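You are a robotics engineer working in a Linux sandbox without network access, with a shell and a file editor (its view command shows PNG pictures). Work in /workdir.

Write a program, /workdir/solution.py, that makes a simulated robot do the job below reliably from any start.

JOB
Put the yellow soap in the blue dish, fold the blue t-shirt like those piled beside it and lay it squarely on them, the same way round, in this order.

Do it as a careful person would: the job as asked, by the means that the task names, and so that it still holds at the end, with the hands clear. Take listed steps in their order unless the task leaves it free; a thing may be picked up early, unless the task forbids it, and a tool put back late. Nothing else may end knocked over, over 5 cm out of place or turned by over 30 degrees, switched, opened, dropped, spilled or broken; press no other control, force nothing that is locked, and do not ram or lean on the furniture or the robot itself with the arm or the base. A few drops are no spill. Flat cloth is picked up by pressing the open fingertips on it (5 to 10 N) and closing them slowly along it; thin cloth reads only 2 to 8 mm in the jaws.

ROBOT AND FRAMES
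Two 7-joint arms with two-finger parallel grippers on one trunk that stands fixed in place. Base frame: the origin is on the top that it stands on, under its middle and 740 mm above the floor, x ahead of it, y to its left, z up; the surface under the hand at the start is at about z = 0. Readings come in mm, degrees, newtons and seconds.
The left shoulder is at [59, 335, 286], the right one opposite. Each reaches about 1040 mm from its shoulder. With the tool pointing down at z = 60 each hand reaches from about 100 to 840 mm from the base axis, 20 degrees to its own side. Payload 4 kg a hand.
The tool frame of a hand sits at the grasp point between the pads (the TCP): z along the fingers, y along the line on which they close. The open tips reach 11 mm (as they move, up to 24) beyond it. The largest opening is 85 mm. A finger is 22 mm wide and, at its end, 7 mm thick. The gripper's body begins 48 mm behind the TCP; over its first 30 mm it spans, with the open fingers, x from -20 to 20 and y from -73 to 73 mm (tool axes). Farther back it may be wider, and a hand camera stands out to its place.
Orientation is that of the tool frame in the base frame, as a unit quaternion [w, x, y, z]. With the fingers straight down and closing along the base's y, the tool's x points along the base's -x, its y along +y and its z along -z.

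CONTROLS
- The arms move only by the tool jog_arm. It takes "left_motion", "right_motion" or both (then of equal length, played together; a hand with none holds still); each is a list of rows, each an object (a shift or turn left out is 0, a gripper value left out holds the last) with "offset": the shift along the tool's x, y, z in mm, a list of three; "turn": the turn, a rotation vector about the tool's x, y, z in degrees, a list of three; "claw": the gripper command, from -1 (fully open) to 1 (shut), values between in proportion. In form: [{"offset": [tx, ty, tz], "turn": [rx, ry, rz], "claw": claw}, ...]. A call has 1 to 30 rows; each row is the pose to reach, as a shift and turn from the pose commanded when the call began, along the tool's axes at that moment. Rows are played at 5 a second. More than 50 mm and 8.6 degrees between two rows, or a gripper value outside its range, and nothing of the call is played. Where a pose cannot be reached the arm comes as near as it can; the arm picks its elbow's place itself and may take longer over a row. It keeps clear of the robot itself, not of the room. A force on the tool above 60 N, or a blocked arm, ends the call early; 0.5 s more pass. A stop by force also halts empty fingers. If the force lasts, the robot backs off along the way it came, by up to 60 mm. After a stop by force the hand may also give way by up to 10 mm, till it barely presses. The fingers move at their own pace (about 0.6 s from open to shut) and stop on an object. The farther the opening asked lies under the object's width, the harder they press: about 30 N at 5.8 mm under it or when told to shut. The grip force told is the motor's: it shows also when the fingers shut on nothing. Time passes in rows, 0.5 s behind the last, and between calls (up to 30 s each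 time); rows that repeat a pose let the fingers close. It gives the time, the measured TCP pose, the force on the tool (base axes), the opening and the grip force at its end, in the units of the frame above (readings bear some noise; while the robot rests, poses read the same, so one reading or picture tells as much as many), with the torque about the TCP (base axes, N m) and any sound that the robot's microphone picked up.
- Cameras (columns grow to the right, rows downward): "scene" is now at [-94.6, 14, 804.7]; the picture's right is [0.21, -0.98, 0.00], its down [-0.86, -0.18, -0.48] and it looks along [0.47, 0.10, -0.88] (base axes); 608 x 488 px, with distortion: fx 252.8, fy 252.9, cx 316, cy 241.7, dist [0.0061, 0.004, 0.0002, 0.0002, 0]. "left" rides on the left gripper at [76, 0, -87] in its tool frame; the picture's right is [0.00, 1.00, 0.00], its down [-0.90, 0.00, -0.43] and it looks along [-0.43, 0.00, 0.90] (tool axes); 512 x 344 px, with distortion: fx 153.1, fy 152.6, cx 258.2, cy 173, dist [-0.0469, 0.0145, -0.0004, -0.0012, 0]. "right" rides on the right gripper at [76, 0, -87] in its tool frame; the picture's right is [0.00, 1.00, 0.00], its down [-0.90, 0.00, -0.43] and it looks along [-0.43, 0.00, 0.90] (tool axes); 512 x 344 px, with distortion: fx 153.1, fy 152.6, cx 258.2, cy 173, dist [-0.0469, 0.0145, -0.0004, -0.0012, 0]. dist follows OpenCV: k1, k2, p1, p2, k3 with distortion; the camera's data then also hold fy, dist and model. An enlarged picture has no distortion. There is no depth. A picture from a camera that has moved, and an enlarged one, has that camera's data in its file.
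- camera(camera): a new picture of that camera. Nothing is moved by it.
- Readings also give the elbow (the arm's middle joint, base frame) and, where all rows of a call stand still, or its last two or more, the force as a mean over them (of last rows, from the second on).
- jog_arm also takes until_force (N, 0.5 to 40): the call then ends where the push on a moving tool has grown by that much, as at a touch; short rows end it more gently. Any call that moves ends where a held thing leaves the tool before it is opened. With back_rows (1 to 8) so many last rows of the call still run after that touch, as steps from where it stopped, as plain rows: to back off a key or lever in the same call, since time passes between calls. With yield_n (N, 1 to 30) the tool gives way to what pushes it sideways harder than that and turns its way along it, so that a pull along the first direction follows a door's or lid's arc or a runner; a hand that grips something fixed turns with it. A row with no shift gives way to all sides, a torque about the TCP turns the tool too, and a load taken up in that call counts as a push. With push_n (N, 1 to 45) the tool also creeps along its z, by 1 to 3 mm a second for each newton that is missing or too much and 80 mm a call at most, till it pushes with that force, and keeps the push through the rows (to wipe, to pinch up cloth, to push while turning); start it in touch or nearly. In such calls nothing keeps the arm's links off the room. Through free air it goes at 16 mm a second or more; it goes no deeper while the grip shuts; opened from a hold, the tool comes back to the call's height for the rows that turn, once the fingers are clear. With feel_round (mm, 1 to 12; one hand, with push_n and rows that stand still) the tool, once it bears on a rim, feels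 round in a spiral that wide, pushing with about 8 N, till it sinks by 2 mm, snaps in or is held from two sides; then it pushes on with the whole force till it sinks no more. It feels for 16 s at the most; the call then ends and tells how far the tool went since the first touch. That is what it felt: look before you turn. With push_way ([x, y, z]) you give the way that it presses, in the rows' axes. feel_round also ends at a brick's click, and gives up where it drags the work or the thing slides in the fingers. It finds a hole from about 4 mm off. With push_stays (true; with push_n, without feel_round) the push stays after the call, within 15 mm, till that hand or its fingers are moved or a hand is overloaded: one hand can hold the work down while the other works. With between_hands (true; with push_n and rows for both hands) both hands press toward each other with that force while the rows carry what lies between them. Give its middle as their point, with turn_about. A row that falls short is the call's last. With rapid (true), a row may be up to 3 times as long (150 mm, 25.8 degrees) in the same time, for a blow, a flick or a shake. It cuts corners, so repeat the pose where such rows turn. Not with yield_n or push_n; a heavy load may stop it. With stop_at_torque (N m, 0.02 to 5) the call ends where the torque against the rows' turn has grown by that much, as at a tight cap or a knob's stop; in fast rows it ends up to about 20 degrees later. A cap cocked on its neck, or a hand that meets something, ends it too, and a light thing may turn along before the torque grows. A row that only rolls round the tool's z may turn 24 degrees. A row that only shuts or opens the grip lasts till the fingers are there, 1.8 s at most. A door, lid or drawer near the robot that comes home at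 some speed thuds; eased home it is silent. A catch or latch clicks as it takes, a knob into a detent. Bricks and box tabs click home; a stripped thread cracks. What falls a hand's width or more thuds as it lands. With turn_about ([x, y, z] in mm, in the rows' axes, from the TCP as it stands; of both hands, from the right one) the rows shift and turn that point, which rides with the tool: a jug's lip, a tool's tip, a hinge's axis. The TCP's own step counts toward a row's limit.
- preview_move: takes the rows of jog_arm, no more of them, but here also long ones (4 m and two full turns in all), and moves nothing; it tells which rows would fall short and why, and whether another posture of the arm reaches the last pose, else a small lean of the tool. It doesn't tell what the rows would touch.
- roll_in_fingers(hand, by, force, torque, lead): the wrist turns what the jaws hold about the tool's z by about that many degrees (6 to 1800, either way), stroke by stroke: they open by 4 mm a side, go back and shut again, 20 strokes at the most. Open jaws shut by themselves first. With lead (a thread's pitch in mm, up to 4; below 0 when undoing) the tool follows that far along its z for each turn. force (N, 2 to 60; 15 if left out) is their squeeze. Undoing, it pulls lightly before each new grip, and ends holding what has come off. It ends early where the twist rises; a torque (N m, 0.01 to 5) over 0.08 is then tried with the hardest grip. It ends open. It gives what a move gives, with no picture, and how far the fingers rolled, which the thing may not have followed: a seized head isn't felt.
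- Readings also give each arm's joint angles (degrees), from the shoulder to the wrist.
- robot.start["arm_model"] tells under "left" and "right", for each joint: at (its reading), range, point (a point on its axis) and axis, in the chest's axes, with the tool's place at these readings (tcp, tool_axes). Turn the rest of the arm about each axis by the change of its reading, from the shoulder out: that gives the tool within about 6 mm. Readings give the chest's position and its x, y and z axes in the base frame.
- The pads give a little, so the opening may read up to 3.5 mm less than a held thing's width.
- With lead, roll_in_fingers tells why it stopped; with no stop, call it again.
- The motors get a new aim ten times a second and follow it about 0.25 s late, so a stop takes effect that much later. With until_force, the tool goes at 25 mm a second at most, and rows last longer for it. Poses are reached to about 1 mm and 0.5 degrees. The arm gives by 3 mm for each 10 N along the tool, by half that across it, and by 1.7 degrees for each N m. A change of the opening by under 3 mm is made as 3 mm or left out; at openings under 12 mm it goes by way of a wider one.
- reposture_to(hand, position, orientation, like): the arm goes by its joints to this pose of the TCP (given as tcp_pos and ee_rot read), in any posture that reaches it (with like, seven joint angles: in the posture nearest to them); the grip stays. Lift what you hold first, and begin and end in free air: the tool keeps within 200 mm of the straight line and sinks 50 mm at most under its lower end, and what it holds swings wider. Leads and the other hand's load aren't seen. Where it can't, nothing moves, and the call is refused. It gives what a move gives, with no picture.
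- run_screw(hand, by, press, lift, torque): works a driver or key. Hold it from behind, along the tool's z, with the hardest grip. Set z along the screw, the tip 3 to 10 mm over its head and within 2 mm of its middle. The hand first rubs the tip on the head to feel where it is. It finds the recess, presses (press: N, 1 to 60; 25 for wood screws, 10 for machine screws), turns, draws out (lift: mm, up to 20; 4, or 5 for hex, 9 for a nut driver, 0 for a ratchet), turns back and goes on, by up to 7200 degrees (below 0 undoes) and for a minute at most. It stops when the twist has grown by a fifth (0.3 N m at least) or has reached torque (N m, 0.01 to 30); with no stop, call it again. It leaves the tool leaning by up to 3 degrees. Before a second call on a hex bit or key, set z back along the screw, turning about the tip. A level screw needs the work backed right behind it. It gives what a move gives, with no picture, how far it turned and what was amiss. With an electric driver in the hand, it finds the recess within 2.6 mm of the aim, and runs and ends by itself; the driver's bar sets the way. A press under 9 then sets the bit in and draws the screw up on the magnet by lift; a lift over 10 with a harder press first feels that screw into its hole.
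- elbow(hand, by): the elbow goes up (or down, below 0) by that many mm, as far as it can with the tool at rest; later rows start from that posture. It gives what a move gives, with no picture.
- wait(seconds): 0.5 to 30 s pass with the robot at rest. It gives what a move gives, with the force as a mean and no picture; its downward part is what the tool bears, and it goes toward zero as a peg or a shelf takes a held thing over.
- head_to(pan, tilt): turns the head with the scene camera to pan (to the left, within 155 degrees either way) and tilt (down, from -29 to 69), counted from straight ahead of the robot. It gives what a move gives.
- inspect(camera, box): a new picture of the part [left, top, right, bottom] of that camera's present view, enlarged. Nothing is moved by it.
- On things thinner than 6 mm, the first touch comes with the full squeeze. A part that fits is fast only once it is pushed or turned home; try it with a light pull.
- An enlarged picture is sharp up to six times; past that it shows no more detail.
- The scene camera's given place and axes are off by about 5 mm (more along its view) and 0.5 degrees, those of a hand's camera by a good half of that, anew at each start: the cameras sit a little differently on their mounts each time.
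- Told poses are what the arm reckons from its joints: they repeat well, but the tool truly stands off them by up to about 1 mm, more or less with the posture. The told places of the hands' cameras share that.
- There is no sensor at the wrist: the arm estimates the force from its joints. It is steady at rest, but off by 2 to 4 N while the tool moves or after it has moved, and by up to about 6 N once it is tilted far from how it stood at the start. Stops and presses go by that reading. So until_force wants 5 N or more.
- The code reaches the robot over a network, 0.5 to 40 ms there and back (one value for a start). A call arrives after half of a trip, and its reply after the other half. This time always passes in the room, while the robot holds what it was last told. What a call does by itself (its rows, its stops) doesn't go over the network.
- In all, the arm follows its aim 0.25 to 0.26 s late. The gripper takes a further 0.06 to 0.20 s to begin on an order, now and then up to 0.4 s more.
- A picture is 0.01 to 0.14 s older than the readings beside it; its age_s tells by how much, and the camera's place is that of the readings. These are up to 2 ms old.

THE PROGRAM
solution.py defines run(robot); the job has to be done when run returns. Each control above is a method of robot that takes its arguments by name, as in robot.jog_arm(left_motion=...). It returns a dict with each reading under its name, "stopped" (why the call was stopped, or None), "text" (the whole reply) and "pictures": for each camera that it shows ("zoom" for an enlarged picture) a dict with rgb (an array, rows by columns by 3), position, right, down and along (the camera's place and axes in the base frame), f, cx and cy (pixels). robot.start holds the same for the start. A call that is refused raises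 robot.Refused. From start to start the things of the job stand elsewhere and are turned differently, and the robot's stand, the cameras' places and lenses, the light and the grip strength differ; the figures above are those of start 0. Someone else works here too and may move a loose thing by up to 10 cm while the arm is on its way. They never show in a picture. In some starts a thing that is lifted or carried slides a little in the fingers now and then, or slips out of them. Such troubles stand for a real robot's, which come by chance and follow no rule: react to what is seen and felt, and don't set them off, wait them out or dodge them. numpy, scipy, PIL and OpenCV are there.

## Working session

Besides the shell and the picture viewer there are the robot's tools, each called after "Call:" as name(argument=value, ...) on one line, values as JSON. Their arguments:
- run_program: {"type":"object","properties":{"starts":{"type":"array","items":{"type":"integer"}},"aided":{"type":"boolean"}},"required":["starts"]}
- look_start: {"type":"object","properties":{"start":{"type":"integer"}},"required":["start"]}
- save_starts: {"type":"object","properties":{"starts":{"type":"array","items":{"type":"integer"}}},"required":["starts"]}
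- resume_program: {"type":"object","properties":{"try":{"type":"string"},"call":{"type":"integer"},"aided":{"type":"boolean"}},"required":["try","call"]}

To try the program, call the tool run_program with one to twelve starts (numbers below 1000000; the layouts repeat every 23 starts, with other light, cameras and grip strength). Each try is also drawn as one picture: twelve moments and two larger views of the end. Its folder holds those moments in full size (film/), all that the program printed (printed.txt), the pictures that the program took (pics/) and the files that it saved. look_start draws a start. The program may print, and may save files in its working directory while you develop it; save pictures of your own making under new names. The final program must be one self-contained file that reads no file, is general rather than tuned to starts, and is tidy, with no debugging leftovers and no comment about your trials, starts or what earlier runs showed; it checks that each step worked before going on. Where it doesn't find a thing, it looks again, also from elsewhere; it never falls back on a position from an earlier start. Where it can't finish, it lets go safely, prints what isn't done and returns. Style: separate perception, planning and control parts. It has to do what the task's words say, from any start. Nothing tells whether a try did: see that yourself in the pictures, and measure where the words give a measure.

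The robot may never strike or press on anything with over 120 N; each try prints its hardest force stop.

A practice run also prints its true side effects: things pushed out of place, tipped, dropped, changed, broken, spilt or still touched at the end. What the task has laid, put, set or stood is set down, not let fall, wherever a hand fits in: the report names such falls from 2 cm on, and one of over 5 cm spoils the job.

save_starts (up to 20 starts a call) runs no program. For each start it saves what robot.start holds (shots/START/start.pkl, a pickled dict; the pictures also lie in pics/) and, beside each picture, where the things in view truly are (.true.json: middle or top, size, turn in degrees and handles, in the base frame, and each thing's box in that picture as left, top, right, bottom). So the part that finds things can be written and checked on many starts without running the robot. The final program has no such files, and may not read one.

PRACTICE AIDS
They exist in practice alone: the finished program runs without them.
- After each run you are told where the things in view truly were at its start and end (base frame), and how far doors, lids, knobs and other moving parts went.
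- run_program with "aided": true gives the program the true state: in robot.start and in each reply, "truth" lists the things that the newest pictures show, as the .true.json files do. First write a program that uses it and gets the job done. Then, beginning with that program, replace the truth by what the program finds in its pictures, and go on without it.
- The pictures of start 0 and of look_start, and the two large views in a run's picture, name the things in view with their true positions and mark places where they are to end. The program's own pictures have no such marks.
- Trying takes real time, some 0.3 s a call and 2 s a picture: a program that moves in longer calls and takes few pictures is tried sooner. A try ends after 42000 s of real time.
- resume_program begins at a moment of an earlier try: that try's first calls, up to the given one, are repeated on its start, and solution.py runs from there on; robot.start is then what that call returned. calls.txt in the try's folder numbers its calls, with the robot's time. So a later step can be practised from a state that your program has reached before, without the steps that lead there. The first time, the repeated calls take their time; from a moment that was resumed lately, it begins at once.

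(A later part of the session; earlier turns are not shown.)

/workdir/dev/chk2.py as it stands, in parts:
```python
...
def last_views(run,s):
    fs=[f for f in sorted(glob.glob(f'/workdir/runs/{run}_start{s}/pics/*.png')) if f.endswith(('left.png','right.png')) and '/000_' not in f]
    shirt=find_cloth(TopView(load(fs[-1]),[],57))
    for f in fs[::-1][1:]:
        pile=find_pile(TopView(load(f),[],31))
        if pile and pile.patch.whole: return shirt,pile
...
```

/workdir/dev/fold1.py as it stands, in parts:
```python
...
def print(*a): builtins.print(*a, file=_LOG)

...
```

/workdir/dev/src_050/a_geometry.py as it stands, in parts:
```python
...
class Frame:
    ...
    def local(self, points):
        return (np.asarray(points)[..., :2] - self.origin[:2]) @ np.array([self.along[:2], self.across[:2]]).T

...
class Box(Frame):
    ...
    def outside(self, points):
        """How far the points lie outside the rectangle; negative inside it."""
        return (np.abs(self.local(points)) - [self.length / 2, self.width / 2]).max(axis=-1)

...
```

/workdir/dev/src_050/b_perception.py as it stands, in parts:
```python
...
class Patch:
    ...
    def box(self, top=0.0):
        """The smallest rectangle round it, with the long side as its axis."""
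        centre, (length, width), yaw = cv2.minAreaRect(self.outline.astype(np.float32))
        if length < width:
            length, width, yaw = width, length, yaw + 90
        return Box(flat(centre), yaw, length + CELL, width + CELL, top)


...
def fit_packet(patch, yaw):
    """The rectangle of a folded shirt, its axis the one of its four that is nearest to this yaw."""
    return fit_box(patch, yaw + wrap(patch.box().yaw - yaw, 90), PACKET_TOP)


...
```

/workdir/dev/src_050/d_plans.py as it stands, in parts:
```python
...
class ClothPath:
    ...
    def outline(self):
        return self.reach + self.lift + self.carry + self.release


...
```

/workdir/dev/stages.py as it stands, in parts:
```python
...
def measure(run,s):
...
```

View /workdir/dev/m.png

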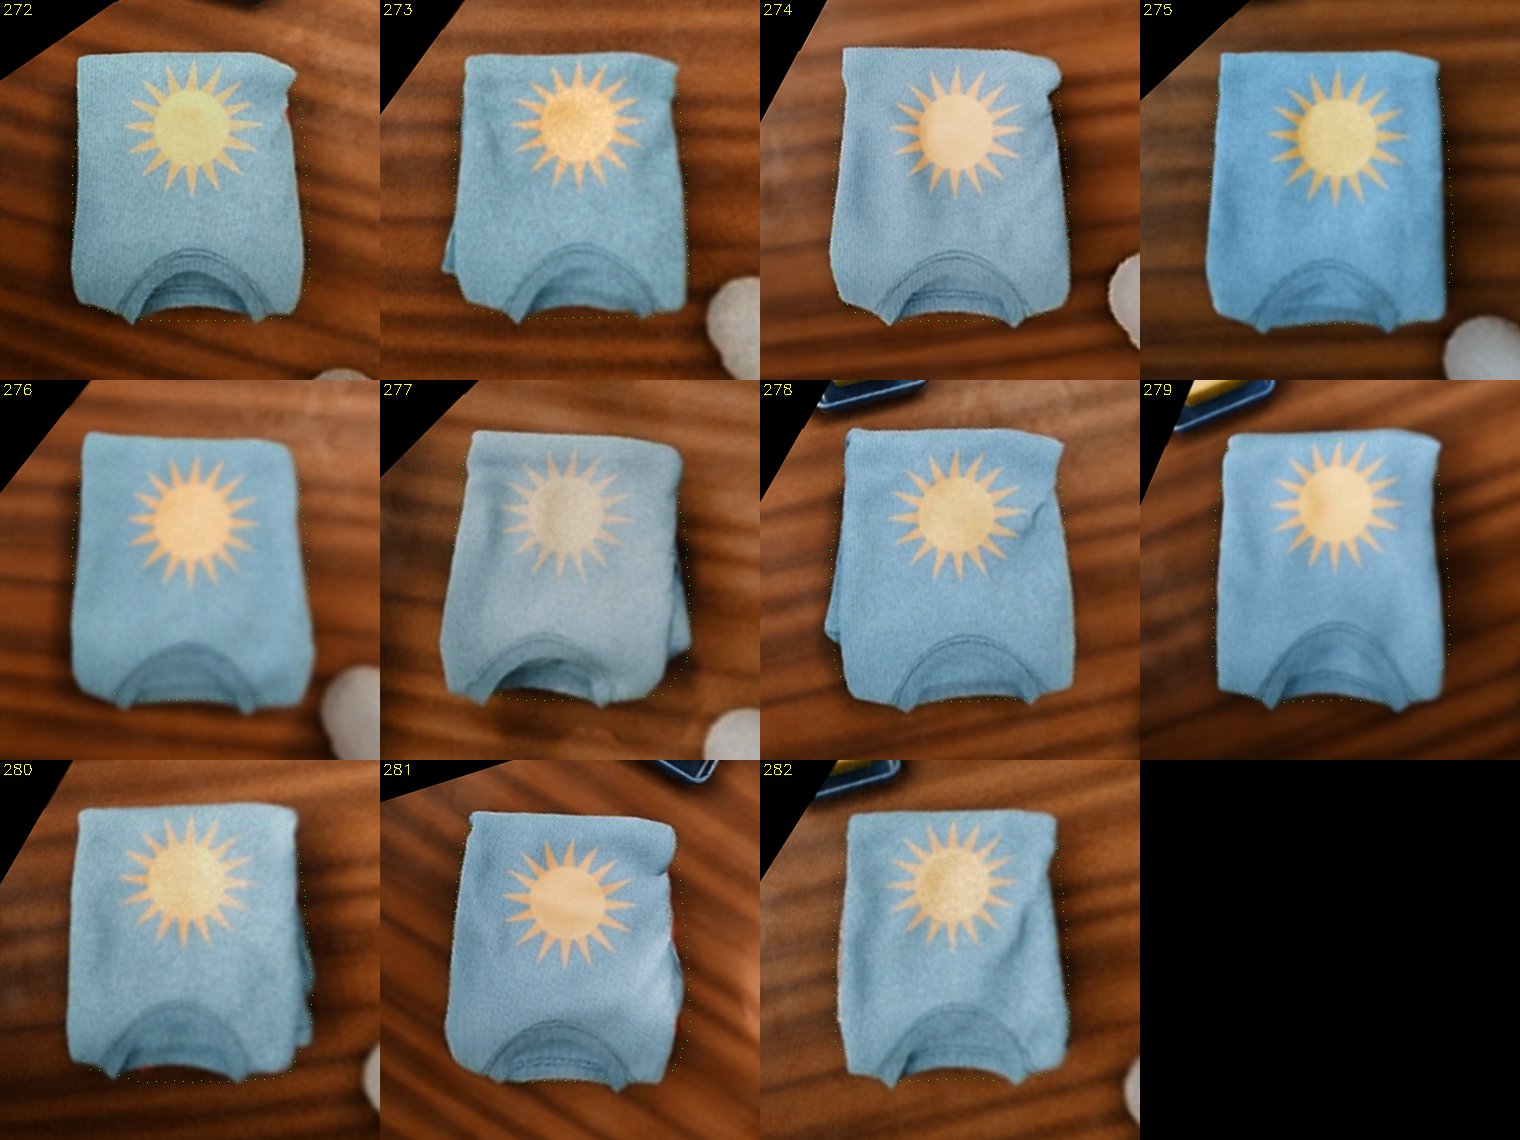

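```bash
cd /workdir; ls dev src; cat src/build.sh
```

```text
dev:
asym.py
back.py
bias.py
carryv.py
cases.py
cases2.py
casts.py
chk.py
chk2.py
cl.py
cmp.py
collect.py
colours.py
colours2.py
corn.py
crease.py
e1.py
e2.py
e3.py
e4.py
e5.py
ed.py
extra.py
fake.py
fake2.py
fake3.py
feas.py
feas2.py
fin.py
final_030.png
final_031.png
final_039.png
final_041.png
final_049.png
flare.py
fold0.py
fold1.py
grips.sh
hemv.py
kin.py
land.py
last.sh
laydiag.py
layroom.py
layroom2.py
layroom3.py
leans.py
lib0.py
log.py
m.png
m1.png
mont.py
notch.py
o_air.py
o_gap.py
o_plain.py
o_r1.py
o_r2.py
o_r3.py
o_soap.py
o_t1.py
o_v1.py
o_v10.py
o_v11.py
o_v2.py
o_v3.py
o_v4.py
o_v5.py
o_v6.py
o_v7.py
o_v8.py
o_v9.py
o_x.py
ortho.py
own.py
pall.py
pk.py
pl.py
prof.py
pshow.py
ptest.py
reg.py
reg2.py
reg3.py
reg4.py
res.py
room.py
rooms.py
rv.sh
scenes0.png
scenes1.png
sf.py
shape.py
shape1.py
shear.py
shear2.py
sidesv.py
skew.py
slv.py
soapf.py
sol_e5.py
solution_024.py
solution_030.py
solution_031.py
solution_039.py
solution_041.py
solution_049.py
solution_050.py
sq.py
src_024
src_027
src_030
src_031
src_039
src_041
src_049
src_050
st.py
st2.py
stages.py
stats.py
strips.py
swd.py
swt.py
swt2.py
swv.py
sym.py
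t1.py
tfeas.py
top.py
upk.py
views.py
vm.py
why.py
wing.py
wing2.py
wsrc.py
wvar.py
xroom.py
xv.sh
yawe.py

src:
a_geometry.py
b_perception.py
build.sh
c_arms.py
d_plans.py
e_control.py
f_job.py
#!/bin/sh
# build.sh [overlay]: solution.py from the parts, with a practice overlay if given
cd /workdir; cat src/a_geometry.py src/b_perception.py src/c_arms.py src/d_plans.py src/e_control.py src/f_job.py $@ > solution.py
```

```bash
cd /workdir && ls runs/052_start277/pics runs/052_start277/film; sed -n 60,130p runs/052_start277/calls.txt | cut -c1-160
```

```text
runs/052_start277/film:
00_0s.png
01_21s.png
02_46s.png
03_69s.png
04_88s.png
05_117s.png
06_141s.png
07_182s.png
08_196s.png
09_234s.png
10_296s.png
11_342s.png

runs/052_start277/pics:
000_left.json
000_left.png
000_right.json
000_right.png
000_scene.json
000_scene.png
009_left.json
009_left.png
013_left.json
013_left.png
024_left.json
024_left.png
030_left.json
030_left.png
034_left.json
034_left.png
036_left.json
036_left.png
039_left.json
039_left.png
046_left.json
046_left.png
053_left.json
053_left.png
057_left.json
057_left.png
076_left.json
076_left.png
094_left.json
094_left.png
102_scene.json
102_scene.png
105_scene.json
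105_scene.png
114_left.json
114_left.png
129_left.json
129_left.png
133_left.json
133_left.png
153_left.json
153_left.png
60 149.7 s jog_arm
61 151.1 s reposture_to
62 152.7 s jog_arm
63 155.6 s jog_arm
64 156.5 s jog_arm
65 159.4 s jog_arm
66 161.9 s jog_arm
67 167.3 s jog_arm
68 169.2 s reposture_to
69 172.3 s reposture_to
70 175.2 s jog_arm
71 175.2 s camera
72 181.9 s jog_arm
73 183.2 s reposture_to
74 188.2 s jog_arm
75 190.2 s reposture_to
76 191.7 s jog_arm
77 191.7 s camera
78 195.3 s jog_arm
79 196.4 s jog_arm
80 196.4 s camera
81 200.9 s jog_arm
82 203.4 s jog_arm
83 209.7 s jog_arm
84 213.4 s reposture_to
85 217.5 s jog_arm
86 220.9 s reposture_to
87 220.9 s camera
88 226.2 s jog_arm
89 227.7 s reposture_to
90 232.4 s jog_arm
91 233.9 s reposture_to
92 235.5 s jog_arm
93 241.8 s jog_arm
94 242.9 s jog_arm
95 247.7 s jog_arm
96 252.4 s jog_arm
97 253.7 s reposture_to
98 257.2 s jog_arm
99 258.8 s reposture_to
100 258.8 s camera
101 264.0 s jog_arm
102 270.4 s reposture_to
103 270.4 s camera
104 280.5 s jog_arm
105 287.5 s reposture_to
106 293.5 s jog_arm
107 295.8 s reposture_to
108 297.4 s jog_arm
109 300.9 s jog_arm
110 301.6 s jog_arm
111 307.6 s jog_arm
112 313.3 s jog_arm
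113 315.8 s jog_arm
114 320.4 s jog_arm
115 324.4 s jog_arm
116 326.6 s reposture_to
117 329.3 s jog_arm
118 335.9 s reposture_to
119 335.9 s camera
120 338.8 s jog_arm
121 341.6 s reposture_to
```

```bash
cd /workdir && cat dev/stages.py; cat dev/cl.py | head -40; cat dev/shape.py
```

```text
"""stages.py RUN:start ...: strip, hem fold, turned packet, final; with the swing that was measured"""
import sys; sys.path.insert(0,'/workdir/dev')
from chk2 import *
from cl import crop
def pics(run,s):
    fs=sorted(glob.glob(f'/workdir/runs/{run}_start{s}/pics/*.png')); sc=[i for i,f in enumerate(fs) if f.endswith('scene.png') and '/000_' not in f][-2:]
    return dict(S=fs[sc[0]-1],b=fs[sc[0]],a=fs[sc[1]],H=fs[sc[1]+1],T=fs[-3],P=fs[-1])
def measure(run,s):
    F=pics(run,s); out={}
    st=find_cloth(TopView(load(F['S']),[],6)); strip=fit_box(st.patch,3)
    out['swing']=find_swing(*(TopView(load(F[k]),[],8,WHOLE_PICTURE) for k in 'ba'),strip); out['yawS']=strip.yaw; out['wS']=strip.width
    for k,e in (('H',1),('T',-1)):
        p=find_cloth(TopView(load(F[k]),[],12)); b=fit_packet(p.patch,0); o=b.local(p.patch.outline)
        def line(axis,sg,lim):
            m=(np.abs(o[:,1-axis])<lim)&(sg*o[:,axis]>0); return math.degrees(math.atan(fit_line(o[m,1-axis],o[m,axis])[0]))
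        sides=(line(1,1,85)+line(1,-1,85))/2
        out['fold'+k]=-line(0,e,75)-sides; out['end'+k]=-line(0,-e,85)-sides; out['yaw'+k]=b.yaw+sides; out['w'+k]=b.width
    return out
if __name__=='__main__':
    cols=[]; n=250
    for a in sys.argv[1:]:
        run,s=a.split(':'); F=pics(run,s); ims=[]; print(a,*[f'{k} {v:.1f}' for k,v in measure(run,s).items()])
        for k,z,rad in (('S',6,265),('H',12,145),('T',12,145),('P',57,145)):
            p=load(F[k]); c=find_cloth(TopView(p,[],z)); b=fit_box(c.patch,3) if k=='S' else fit_packet(c.patch,0) if k!='P' else last_views(run,s)[1].box
            im,px=crop(p,b.origin,b.yaw,z,rad,n/2/rad); im=cv2.resize(im,(n,n)); g=im.astype(np.float32); m=np.percentile(g[n//3:2*n//3,2*n//5:3*n//5,1],70); im=np.clip(255*(g/m*0.8)**1.8,0,255).astype(np.uint8)
            cv2.putText(im,s,(2,14),0,.5,(255,255,0)); ims.append(im)
        cols.append(np.vstack(ims))
    cv2.imwrite('/workdir/dev/m.png',np.hstack(cols)[:,:,::-1])
"""cl.py RUN cols scale which(1-based, or -1 last) starts... : top views of the cloth sightings"""
import sys, pickle, glob, os
sys.path.insert(0,'/workdir/dev')
exec(open('/workdir/src/a_geometry.py').read()+open('/workdir/src/b_perception.py').read()+open('/workdir/dev/extra.py').read())
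from ortho import project
def crop(p,c,yaw,z,r,s):
    F=Frame(flat(c),yaw); U,W=np.meshgrid(np.arange(r,-r,-1/s),np.arange(r,-r,-1/s),indexing='ij')
    uv=np.nan_to_num(project(p,F.origin+U[...,None]*F.along+W[...,None]*F.across+z*UP),nan=-9).astype(np.float32)
    im=cv2.remap(p['rgb'],uv[...,0],uv[...,1],cv2.INTER_CUBIC)
    return im,lambda P:tuple(int(round((r-a)*s)) for a in F.local(P)[::-1])
if __name__=='__main__':
    run,cols,size,r=sys.argv[1],int(sys.argv[2]),int(sys.argv[3]),float(sys.argv[4]); ims=[]
    for s in sys.argv[6:]:
        fs=sorted(glob.glob(f'/workdir/runs/{run}_start{s}/cloth*.pkl'),key=lambda f:int(f.split('cloth')[-1][:-4]))
        for k in map(int,sys.argv[5].split(',')):
            if not fs or k>len(fs): continue
            D=pickle.load(open(fs[k-1 if k>0 else k],'rb')); pi=D['truth']['folded red t-shirt']; c=D['box'][0]; yaw=0
            on=np.linalg.norm(c[:2]-pi['centre'][:2])<120
            if on: c,yaw=pi['centre'],pi['yaw']-90
            im,px=crop(D['picture'],c,yaw,D['height'],r,size/2/r); im=cv2.resize(im,(size,size))
            g=im.astype(np.float32); m=np.percentile(g[size//3:2*size//3,size//3:2*size//3,1],70); im=np.clip(255*(g/m*0.8)**1.6,0,255).astype(np.uint8)
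            if on:
                for q in Box(flat(c),yaw,244,215).corners(): cv2.drawMarker(im,px(q),(0,255,0),cv2.MARKER_CROSS,9)
            t=D['truth']['blue t-shirt']
            cv2.putText(im,f"{s}:{k} z{t.get('top_z','')}",(2,12),0,.45,(255,255,0)); ims.append(im)
    while len(ims)%cols: ims.append(ims[0]*0)
    cv2.imwrite('/workdir/dev/m.png',np.vstack([np.hstack(ims[i:i+cols]) for i in range(0,len(ims),cols)])[:,:,::-1])
"""shape.py RUNS: outline measures of the finished packets, from the last pictures"""
import sys, glob; sys.path.insert(0,'/workdir/dev')
from chk2 import *
for run in sys.argv[1:]:
    T=[]
    for d in sorted(glob.glob(f'/workdir/runs/{run}_start*')):
        s=d.split('start')[-1]
        if (run,s) in (('049','250'),('049','259')): continue
        shirt,pile=last_views(run,s); b=fit_packet(shirt.patch,pile.box.yaw); o=pile.box.local(shirt.patch.outline)
        def side(u,sg):
            m=(np.abs(o[:,0]-u)<14)&(sg*o[:,1]>0); return np.percentile(sg*o[m,1],80)
        R=[side(u,-1) for u in (90,0,-70)]; L=[side(u,1) for u in (90,0,-70)]; mb=shirt.patch.box(); E=pile.box.extents(pile.patch.outline); e=pile.box.extents(shirt.patch.outline)-E
        row=[R[0]+L[0],R[1]+L[1],R[2]+L[2],R[2]-R[0],L[2]-L[0],b.yaw-pile.box.yaw,b.outside(shirt.patch.outline[b.local(shirt.patch.outline)[:,0]>-b.length/2]).max(),100*shirt.patch.area/mb.length/mb.width,np.abs(e).max(),e[1,0]-e[0,0],e[1,1]-e[0,1]]
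        T.append(row); print(run,s,*[f'{x:6.0f}' for x in row])
    T=np.array(T); print('       ',*[f'{k:>6}' for k in 'wfold wmid wcol flareR flareL skew stick fill edge dlen dwid'.split()]); print('mean   ',*[f'{x:6.1f}' for x in T.mean(0)]); print('sd     ',*[f'{x:6.1f}' for x in T.std(0)]); print()
```

```bash
cd /workdir && python dev/stages.py 052:273 052:277 052:278 052:280 052:281 052:275
```

```text
052:273 swing -0.1 yawS 4.8 wS 195.8 foldH 0.0 endH 0.8 yawH 3.7 wH 198.7 foldT 0.8 endT 2.1 yawT -4.6 wT 195.2
052:277 swing 0.9 yawS 1.5 wS 196.5 foldH 1.8 endH 2.7 yawH 3.3 wH 193.0 foldT 3.2 endT 4.5 yawT -4.2 wT 189.1
052:278 swing 0.0 yawS 3.3 wS 195.4 foldH 1.3 endH 1.0 yawH 5.0 wH 204.8 foldT 2.9 endT 1.8 yawT -4.8 wT 201.4
052:280 swing 0.0 yawS 3.4 wS 198.3 foldH 0.3 endH -0.8 yawH 3.8 wH 202.2 foldT 0.8 endT 0.5 yawT -3.7 wT 201.2
052:281 swing -2.5 yawS 3.3 wS 195.0 foldH -0.2 endH -1.6 yawH 0.7 wH 200.5 foldT 1.7 endT -0.0 yawT -2.5 wT 197.2
052:275 swing -0.9 yawS 3.9 wS 200.3 foldH 0.5 endH -0.4 yawH 2.5 wH 202.8 foldT 0.8 endT 1.5 yawT -3.6 wT 199.9
```

View /workdir/dev/m.png

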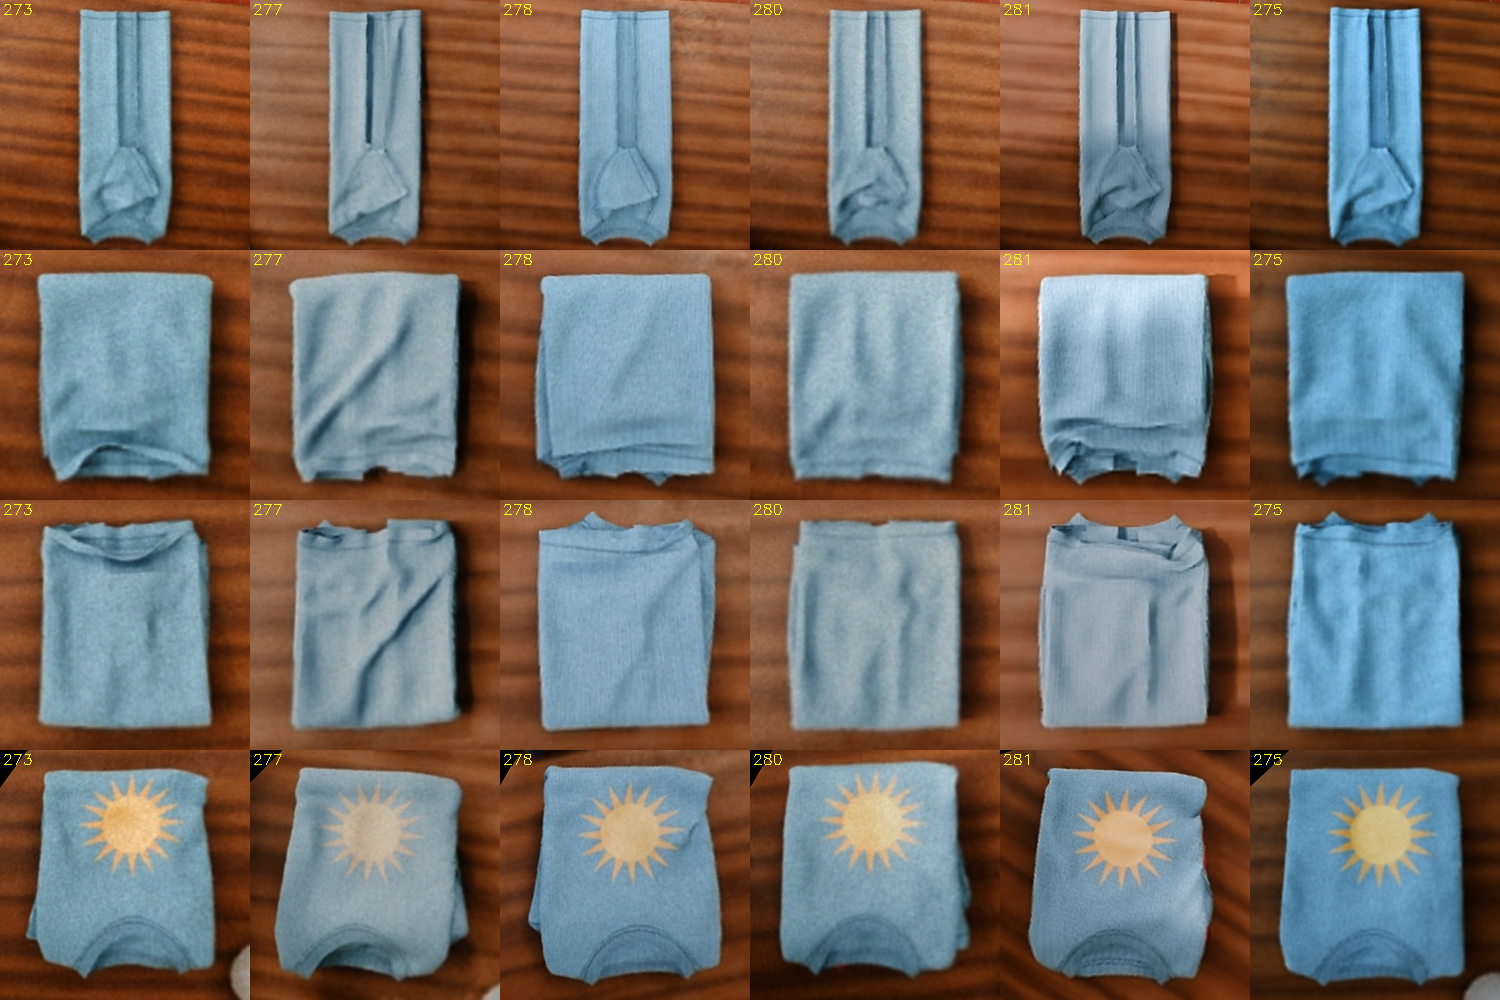

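```bash
cd /workdir && cat > dev/reg5.py <<'EOF'
"""reg5.py RUNS: table measures against the final shape"""
import sys, glob; sys.path.insert(0,'/workdir/dev')
from stages import *
T=[]
for run in sys.argv[1:]:
    for d in sorted(glob.glob(f'/workdir/runs/{run}_start*')):
        s=d.split('start')[-1]
        if (run,s) in (('049','250'),('049','259')): continue
        m=measure(run,s)
        shirt,pile=last_views(run,s); b=fit_packet(shirt.patch,pile.box.yaw); o=pile.box.local(shirt.patch.outline)
        def side(u,sg):
            k=(np.abs(o[:,0]-u)<14)&(sg*o[:,1]>0); return np.percentile(sg*o[k,1],80)
        R=[side(u,-1) for u in (90,0,-70)]; L=[side(u,1) for u in (90,0,-70)]; mb=shirt.patch.box()
        m.update(skew=b.yaw-pile.box.yaw,stick=b.outside(shirt.patch.outline[b.local(shirt.patch.outline)[:,0]>-b.length/2]).max(),fill=100*shirt.patch.area/mb.length/mb.width,flare=R[2]-R[0]+L[2]-L[0],pyaw=pile.box.yaw,dyaw=m['yawH']-m['yawS'])
        T.append(m); print(run,s,*[f'{v:6.1f}' for v in m.values()])
keys=list(T[0]); A=np.array([[m[k] for k in keys] for m in T]); print('       ',*[f'{k:>6}' for k in keys]); print('mean   ',*[f'{x:6.1f}' for x in A.mean(0)]); print('sd     ',*[f'{x:6.1f}' for x in A.std(0)])
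C=np.corrcoef(A.T)
for k in ('foldH','foldT','skew','stick','fill','flare'): print(f'r {k:5}',*[f'{x:6.2f}' for x in C[keys.index(k)]])
EOF
python dev/reg5.py 049 051 052
```

```text
049 248   -0.3    3.2  200.3    0.9   -1.2    2.8  202.2    1.3    0.9   -4.3  199.1   -1.1    6.3   89.7   10.9   10.5   -0.4
049 249    0.2    2.0  203.4    0.9    2.9    3.0  204.7    3.1    4.9   -5.7  201.2   -0.6    6.6   88.7   17.5   14.3    1.0
049 251   -1.2    2.4  202.5    0.7    0.5    2.6  202.1   -0.1    1.1   -3.8  200.4   -2.0    5.3   90.7   14.9  -10.1    0.1
049 252    0.0    3.7  193.3   -0.0    0.9    3.9  192.8    2.0    3.6   -5.2  186.9    2.0    6.8   88.1   16.6   -3.8    0.2
049 253    0.6    3.3  203.4    0.7    0.2    3.3  203.2    3.4    2.8   -5.5  197.5   -0.4    8.2   88.6   27.5    2.4    0.1
049 254    0.1    3.0  194.7    1.0   -0.5    4.7  196.0    3.6    3.3   -4.8  190.2    6.5   11.7   85.8   21.1    7.7    1.7
049 255    0.9    2.5  196.9    0.6    2.2    3.8  198.6    1.9    2.8   -3.9  196.8    0.3    5.5   89.4   20.6  -14.9    1.4
049 256    0.0    4.6  203.4    2.8    2.7    4.4  208.1    3.8    5.1   -6.5  202.5    1.8    7.3   88.6   24.4  -22.2   -0.2
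049 257   -1.6    3.3  187.9    2.0   -1.9   -0.6  191.2    3.3   -0.9   -4.9  187.5   -0.2    4.4   89.4   18.0   -8.8   -4.0
049 258    1.6    3.7  194.0    0.7    1.4    6.3  198.2    2.0    2.2   -4.3  194.9   -1.7    8.9   88.3   13.6   30.8    2.6
051 260    0.0    4.0  199.3    0.5    0.9    5.1  202.7    1.9    2.4   -3.8  200.6    0.0    6.6   89.0   20.2   -7.2    1.2
051 261    1.5    3.3  196.4    2.5    2.0    5.2  199.3    3.4    4.0   -4.5  195.0    2.3    8.3   85.9   33.7   13.2    1.9
051 262   -2.6    2.3  199.4    0.0   -0.4   -0.5  199.4    1.3    2.3   -4.3  194.4   -2.9    4.1   90.8    1.0   -4.2   -2.8
051 263   -1.3    6.3  191.4   -0.4    1.0    4.5  194.5    1.1    2.6   -3.9  191.7   -0.8   10.5   87.3   20.0   -0.2   -1.8
051 264   -2.5    4.2  202.4    0.1   -1.5    2.7  206.8    2.3    1.2   -5.5  202.4   -0.5    6.1   90.1   13.7    3.1   -1.4
051 265    0.0    3.2  186.0   -0.4   -0.5    4.1  189.7    0.1    0.5   -3.0  186.7   -1.9    7.5   87.5   23.4  -24.0    0.9
051 266    0.9    3.4  194.5   -0.6    0.5    6.1  194.5   -0.2    1.1   -3.4  191.2   -1.7    6.0   88.4   20.8  -31.4    2.7
051 267   -3.1    4.3  193.3    1.0    0.4    2.2  200.3    3.3    1.5   -4.9  194.9    0.6    9.2   88.2    8.6   13.6   -2.1
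051 268    0.9    3.2  192.4   -1.0    1.7    5.0  197.0    0.1    3.0   -5.9  193.9   -2.0    7.5   88.9   18.0  -21.3    1.8
051 269    0.2    2.0  198.4    0.5    1.3    3.8  200.7    2.8    3.1   -4.8  197.7    0.2    5.3   90.9   15.4   -6.5    1.8
051 270    0.9    4.8  189.2   -1.6   -0.7    8.5  190.3   -0.3    1.5   -3.4  185.3   -1.6    8.4   87.3   24.6   22.1    3.7
051 271    0.4    2.6  201.6    1.9    2.7    2.4  200.3    2.3    2.9   -4.9  197.9    0.3    3.3   89.7    2.5   10.6   -0.2
052 272    0.1    2.6  195.7    1.2    1.0    2.8  196.3    2.4    2.5   -4.8  194.1    0.6    6.0   88.4   14.9   14.4    0.2
052 273   -0.1    4.8  195.8    0.0    0.8    3.7  198.7    0.8    2.1   -4.6  195.2    1.1   12.6   86.9   28.2   -1.2   -1.1
052 274   -2.3    3.8  198.0   -0.9   -1.2    2.0  198.9    1.0    0.7   -3.3  196.0   -0.7    7.8   87.5   21.4   -9.5   -1.8
052 275   -0.9    3.9  200.3    0.5   -0.4    2.5  202.8    0.8    1.5   -3.6  199.9   -0.0    5.1   91.2   17.6   -3.5   -1.3
052 276   -1.4    3.6  190.3   -1.8    0.1    3.9  195.0    1.3    2.2   -4.8  190.9   -0.0    8.0   89.2   26.1    3.6    0.3
052 277    0.9    1.5  196.5    1.8    2.7    3.3  193.0    3.2    4.5   -4.2  189.1   -7.8   15.8   85.3   30.4    7.1    1.9
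052 278    0.0    3.3  195.4    1.3    1.0    5.0  204.8    2.9    1.8   -4.8  201.4    2.9   12.4   85.4   27.6  -14.3    1.7
052 279    0.3    3.5  193.4    1.0   -0.8    2.1  195.9    2.4    1.3   -4.6  192.7    0.8    6.7   89.4    5.2  -22.2   -1.4
052 280    0.0    3.4  198.3    0.3   -0.8    3.8  202.2    0.8    0.5   -3.7  201.2   -0.1    8.5   88.0   23.1   -9.1    0.4
052 281   -2.5    3.3  195.0   -0.2   -1.6    0.7  200.5    1.7   -0.0   -2.5  197.2   -4.2   11.8   88.6   16.5   30.6   -2.6
052 282    0.1    3.2  191.3    0.4    0.1    4.1  194.7    0.8    1.9   -3.4  192.2    1.3    7.6   88.0   20.1  -15.8    0.9
         swing   yawS     wS  foldH   endH   yawH     wH  foldT   endT   yawT     wT   skew  stick   fill  flare   pyaw   dyaw
mean      -0.3    3.4  196.2    0.5    0.5    3.6  198.7    1.8    2.1   -4.4  195.1   -0.3    7.8   88.5   18.7   -1.4    0.2
sd         1.2    0.9    4.6    1.0    1.3    1.8    4.6    1.2    1.4    0.9    4.8    2.3    2.7    1.5    7.4   15.2    1.8
r foldH   0.21  -0.27   0.38   1.00   0.38  -0.23   0.36   0.74   0.35  -0.40   0.32   0.24  -0.02  -0.11  -0.03   0.06  -0.09
r foldT   0.03  -0.21   0.28   0.74   0.29  -0.24   0.32   1.00   0.46  -0.59   0.19   0.33   0.16  -0.20   0.04   0.26  -0.13
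r skew    0.11   0.25   0.01   0.24   0.00   0.19   0.17   0.33   0.16  -0.34   0.11   1.00  -0.11  -0.16   0.08  -0.14   0.07
r stick   0.09   0.18  -0.23  -0.02   0.09   0.27  -0.12   0.16   0.16   0.12  -0.17  -0.11   1.00  -0.80   0.57   0.26   0.18
r fill   -0.32  -0.16   0.36  -0.11  -0.19  -0.44   0.30  -0.20  -0.23  -0.07   0.35  -0.16  -0.80   1.00  -0.65  -0.13  -0.36
r flare   0.37   0.16  -0.17  -0.03   0.18   0.50  -0.11   0.04   0.22   0.06  -0.13   0.08   0.57  -0.65   1.00  -0.09   0.42
```

```bash
cd /workdir && for d in runs/051_start* runs/052_start*; do echo -n "$(basename $d): calls $(wc -l < $d/calls.txt) pics $(ls $d/pics/*.png | wc -l) printed: $(cat $d/printed.txt)"; echo; done; ls runs/052_start275/pics/*.png | xargs -n1 basename | tr '\n' ' '; python - <<'EOF'
import glob, cv2, numpy as np
fs=[f for f in sorted(glob.glob('/workdir/runs/052_start275/pics/*left.png')) if '/000_' not in f][4:16]
ims=[]
for f in fs:
    im=cv2.imread(f); cv2.putText(im,f.split('/')[-1],(4,18),0,.6,(0,255,255),2); ims.append(im)
while len(ims)%3: ims.append(ims[0]*0)
cv2.imwrite('/workdir/dev/m.png',np.vstack([np.hstack(ims[i:i+3]) for i in range(0,len(ims),3)]))
EOF
```

```text
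051_start260: calls 134 pics 25 printed: 
051_start261: calls 137 pics 24 printed: 
051_start262: calls 122 pics 21 printed: 
051_start263: calls 121 pics 21 printed: 
051_start264: calls 121 pics 21 printed: 
051_start265: calls 121 pics 21 printed: 
051_start266: calls 122 pics 21 printed: 
051_start267: calls 123 pics 21 printed: 
051_start268: calls 123 pics 21 printed: 
051_start269: calls 133 pics 24 printed: 
051_start270: calls 121 pics 21 printed: 
051_start271: calls 121 pics 21 printed: 
052_start272: calls 123 pics 21 printed: 
052_start273: calls 121 pics 21 printed: 
052_start274: calls 121 pics 21 printed: 
052_start275: calls 137 pics 25 printed: 
052_start276: calls 123 pics 21 printed: 
052_start277: calls 121 pics 21 printed: Not done: laying the t-shirt squarely on the pile (a part of it sticks out).
052_start278: calls 121 pics 21 printed: 
052_start279: calls 121 pics 21 printed: 
052_start280: calls 122 pics 21 printed: 
052_start281: calls 123 pics 21 printed: 
052_start282: calls 121 pics 21 printed: 
000_left.png 000_right.png 000_scene.png 009_left.png 013_left.png 024_left.png 030_left.png 034_left.png 036_left.png 041_left.png 051_left.png 053_left.png 056_left.png 063_left.png 070_left.png 074_left.png 077_left.png 095_left.png 112_left.png 119_scene.png 122_scene.png 130_left.png 146_left.png 149_left.png 168_left.png 
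```

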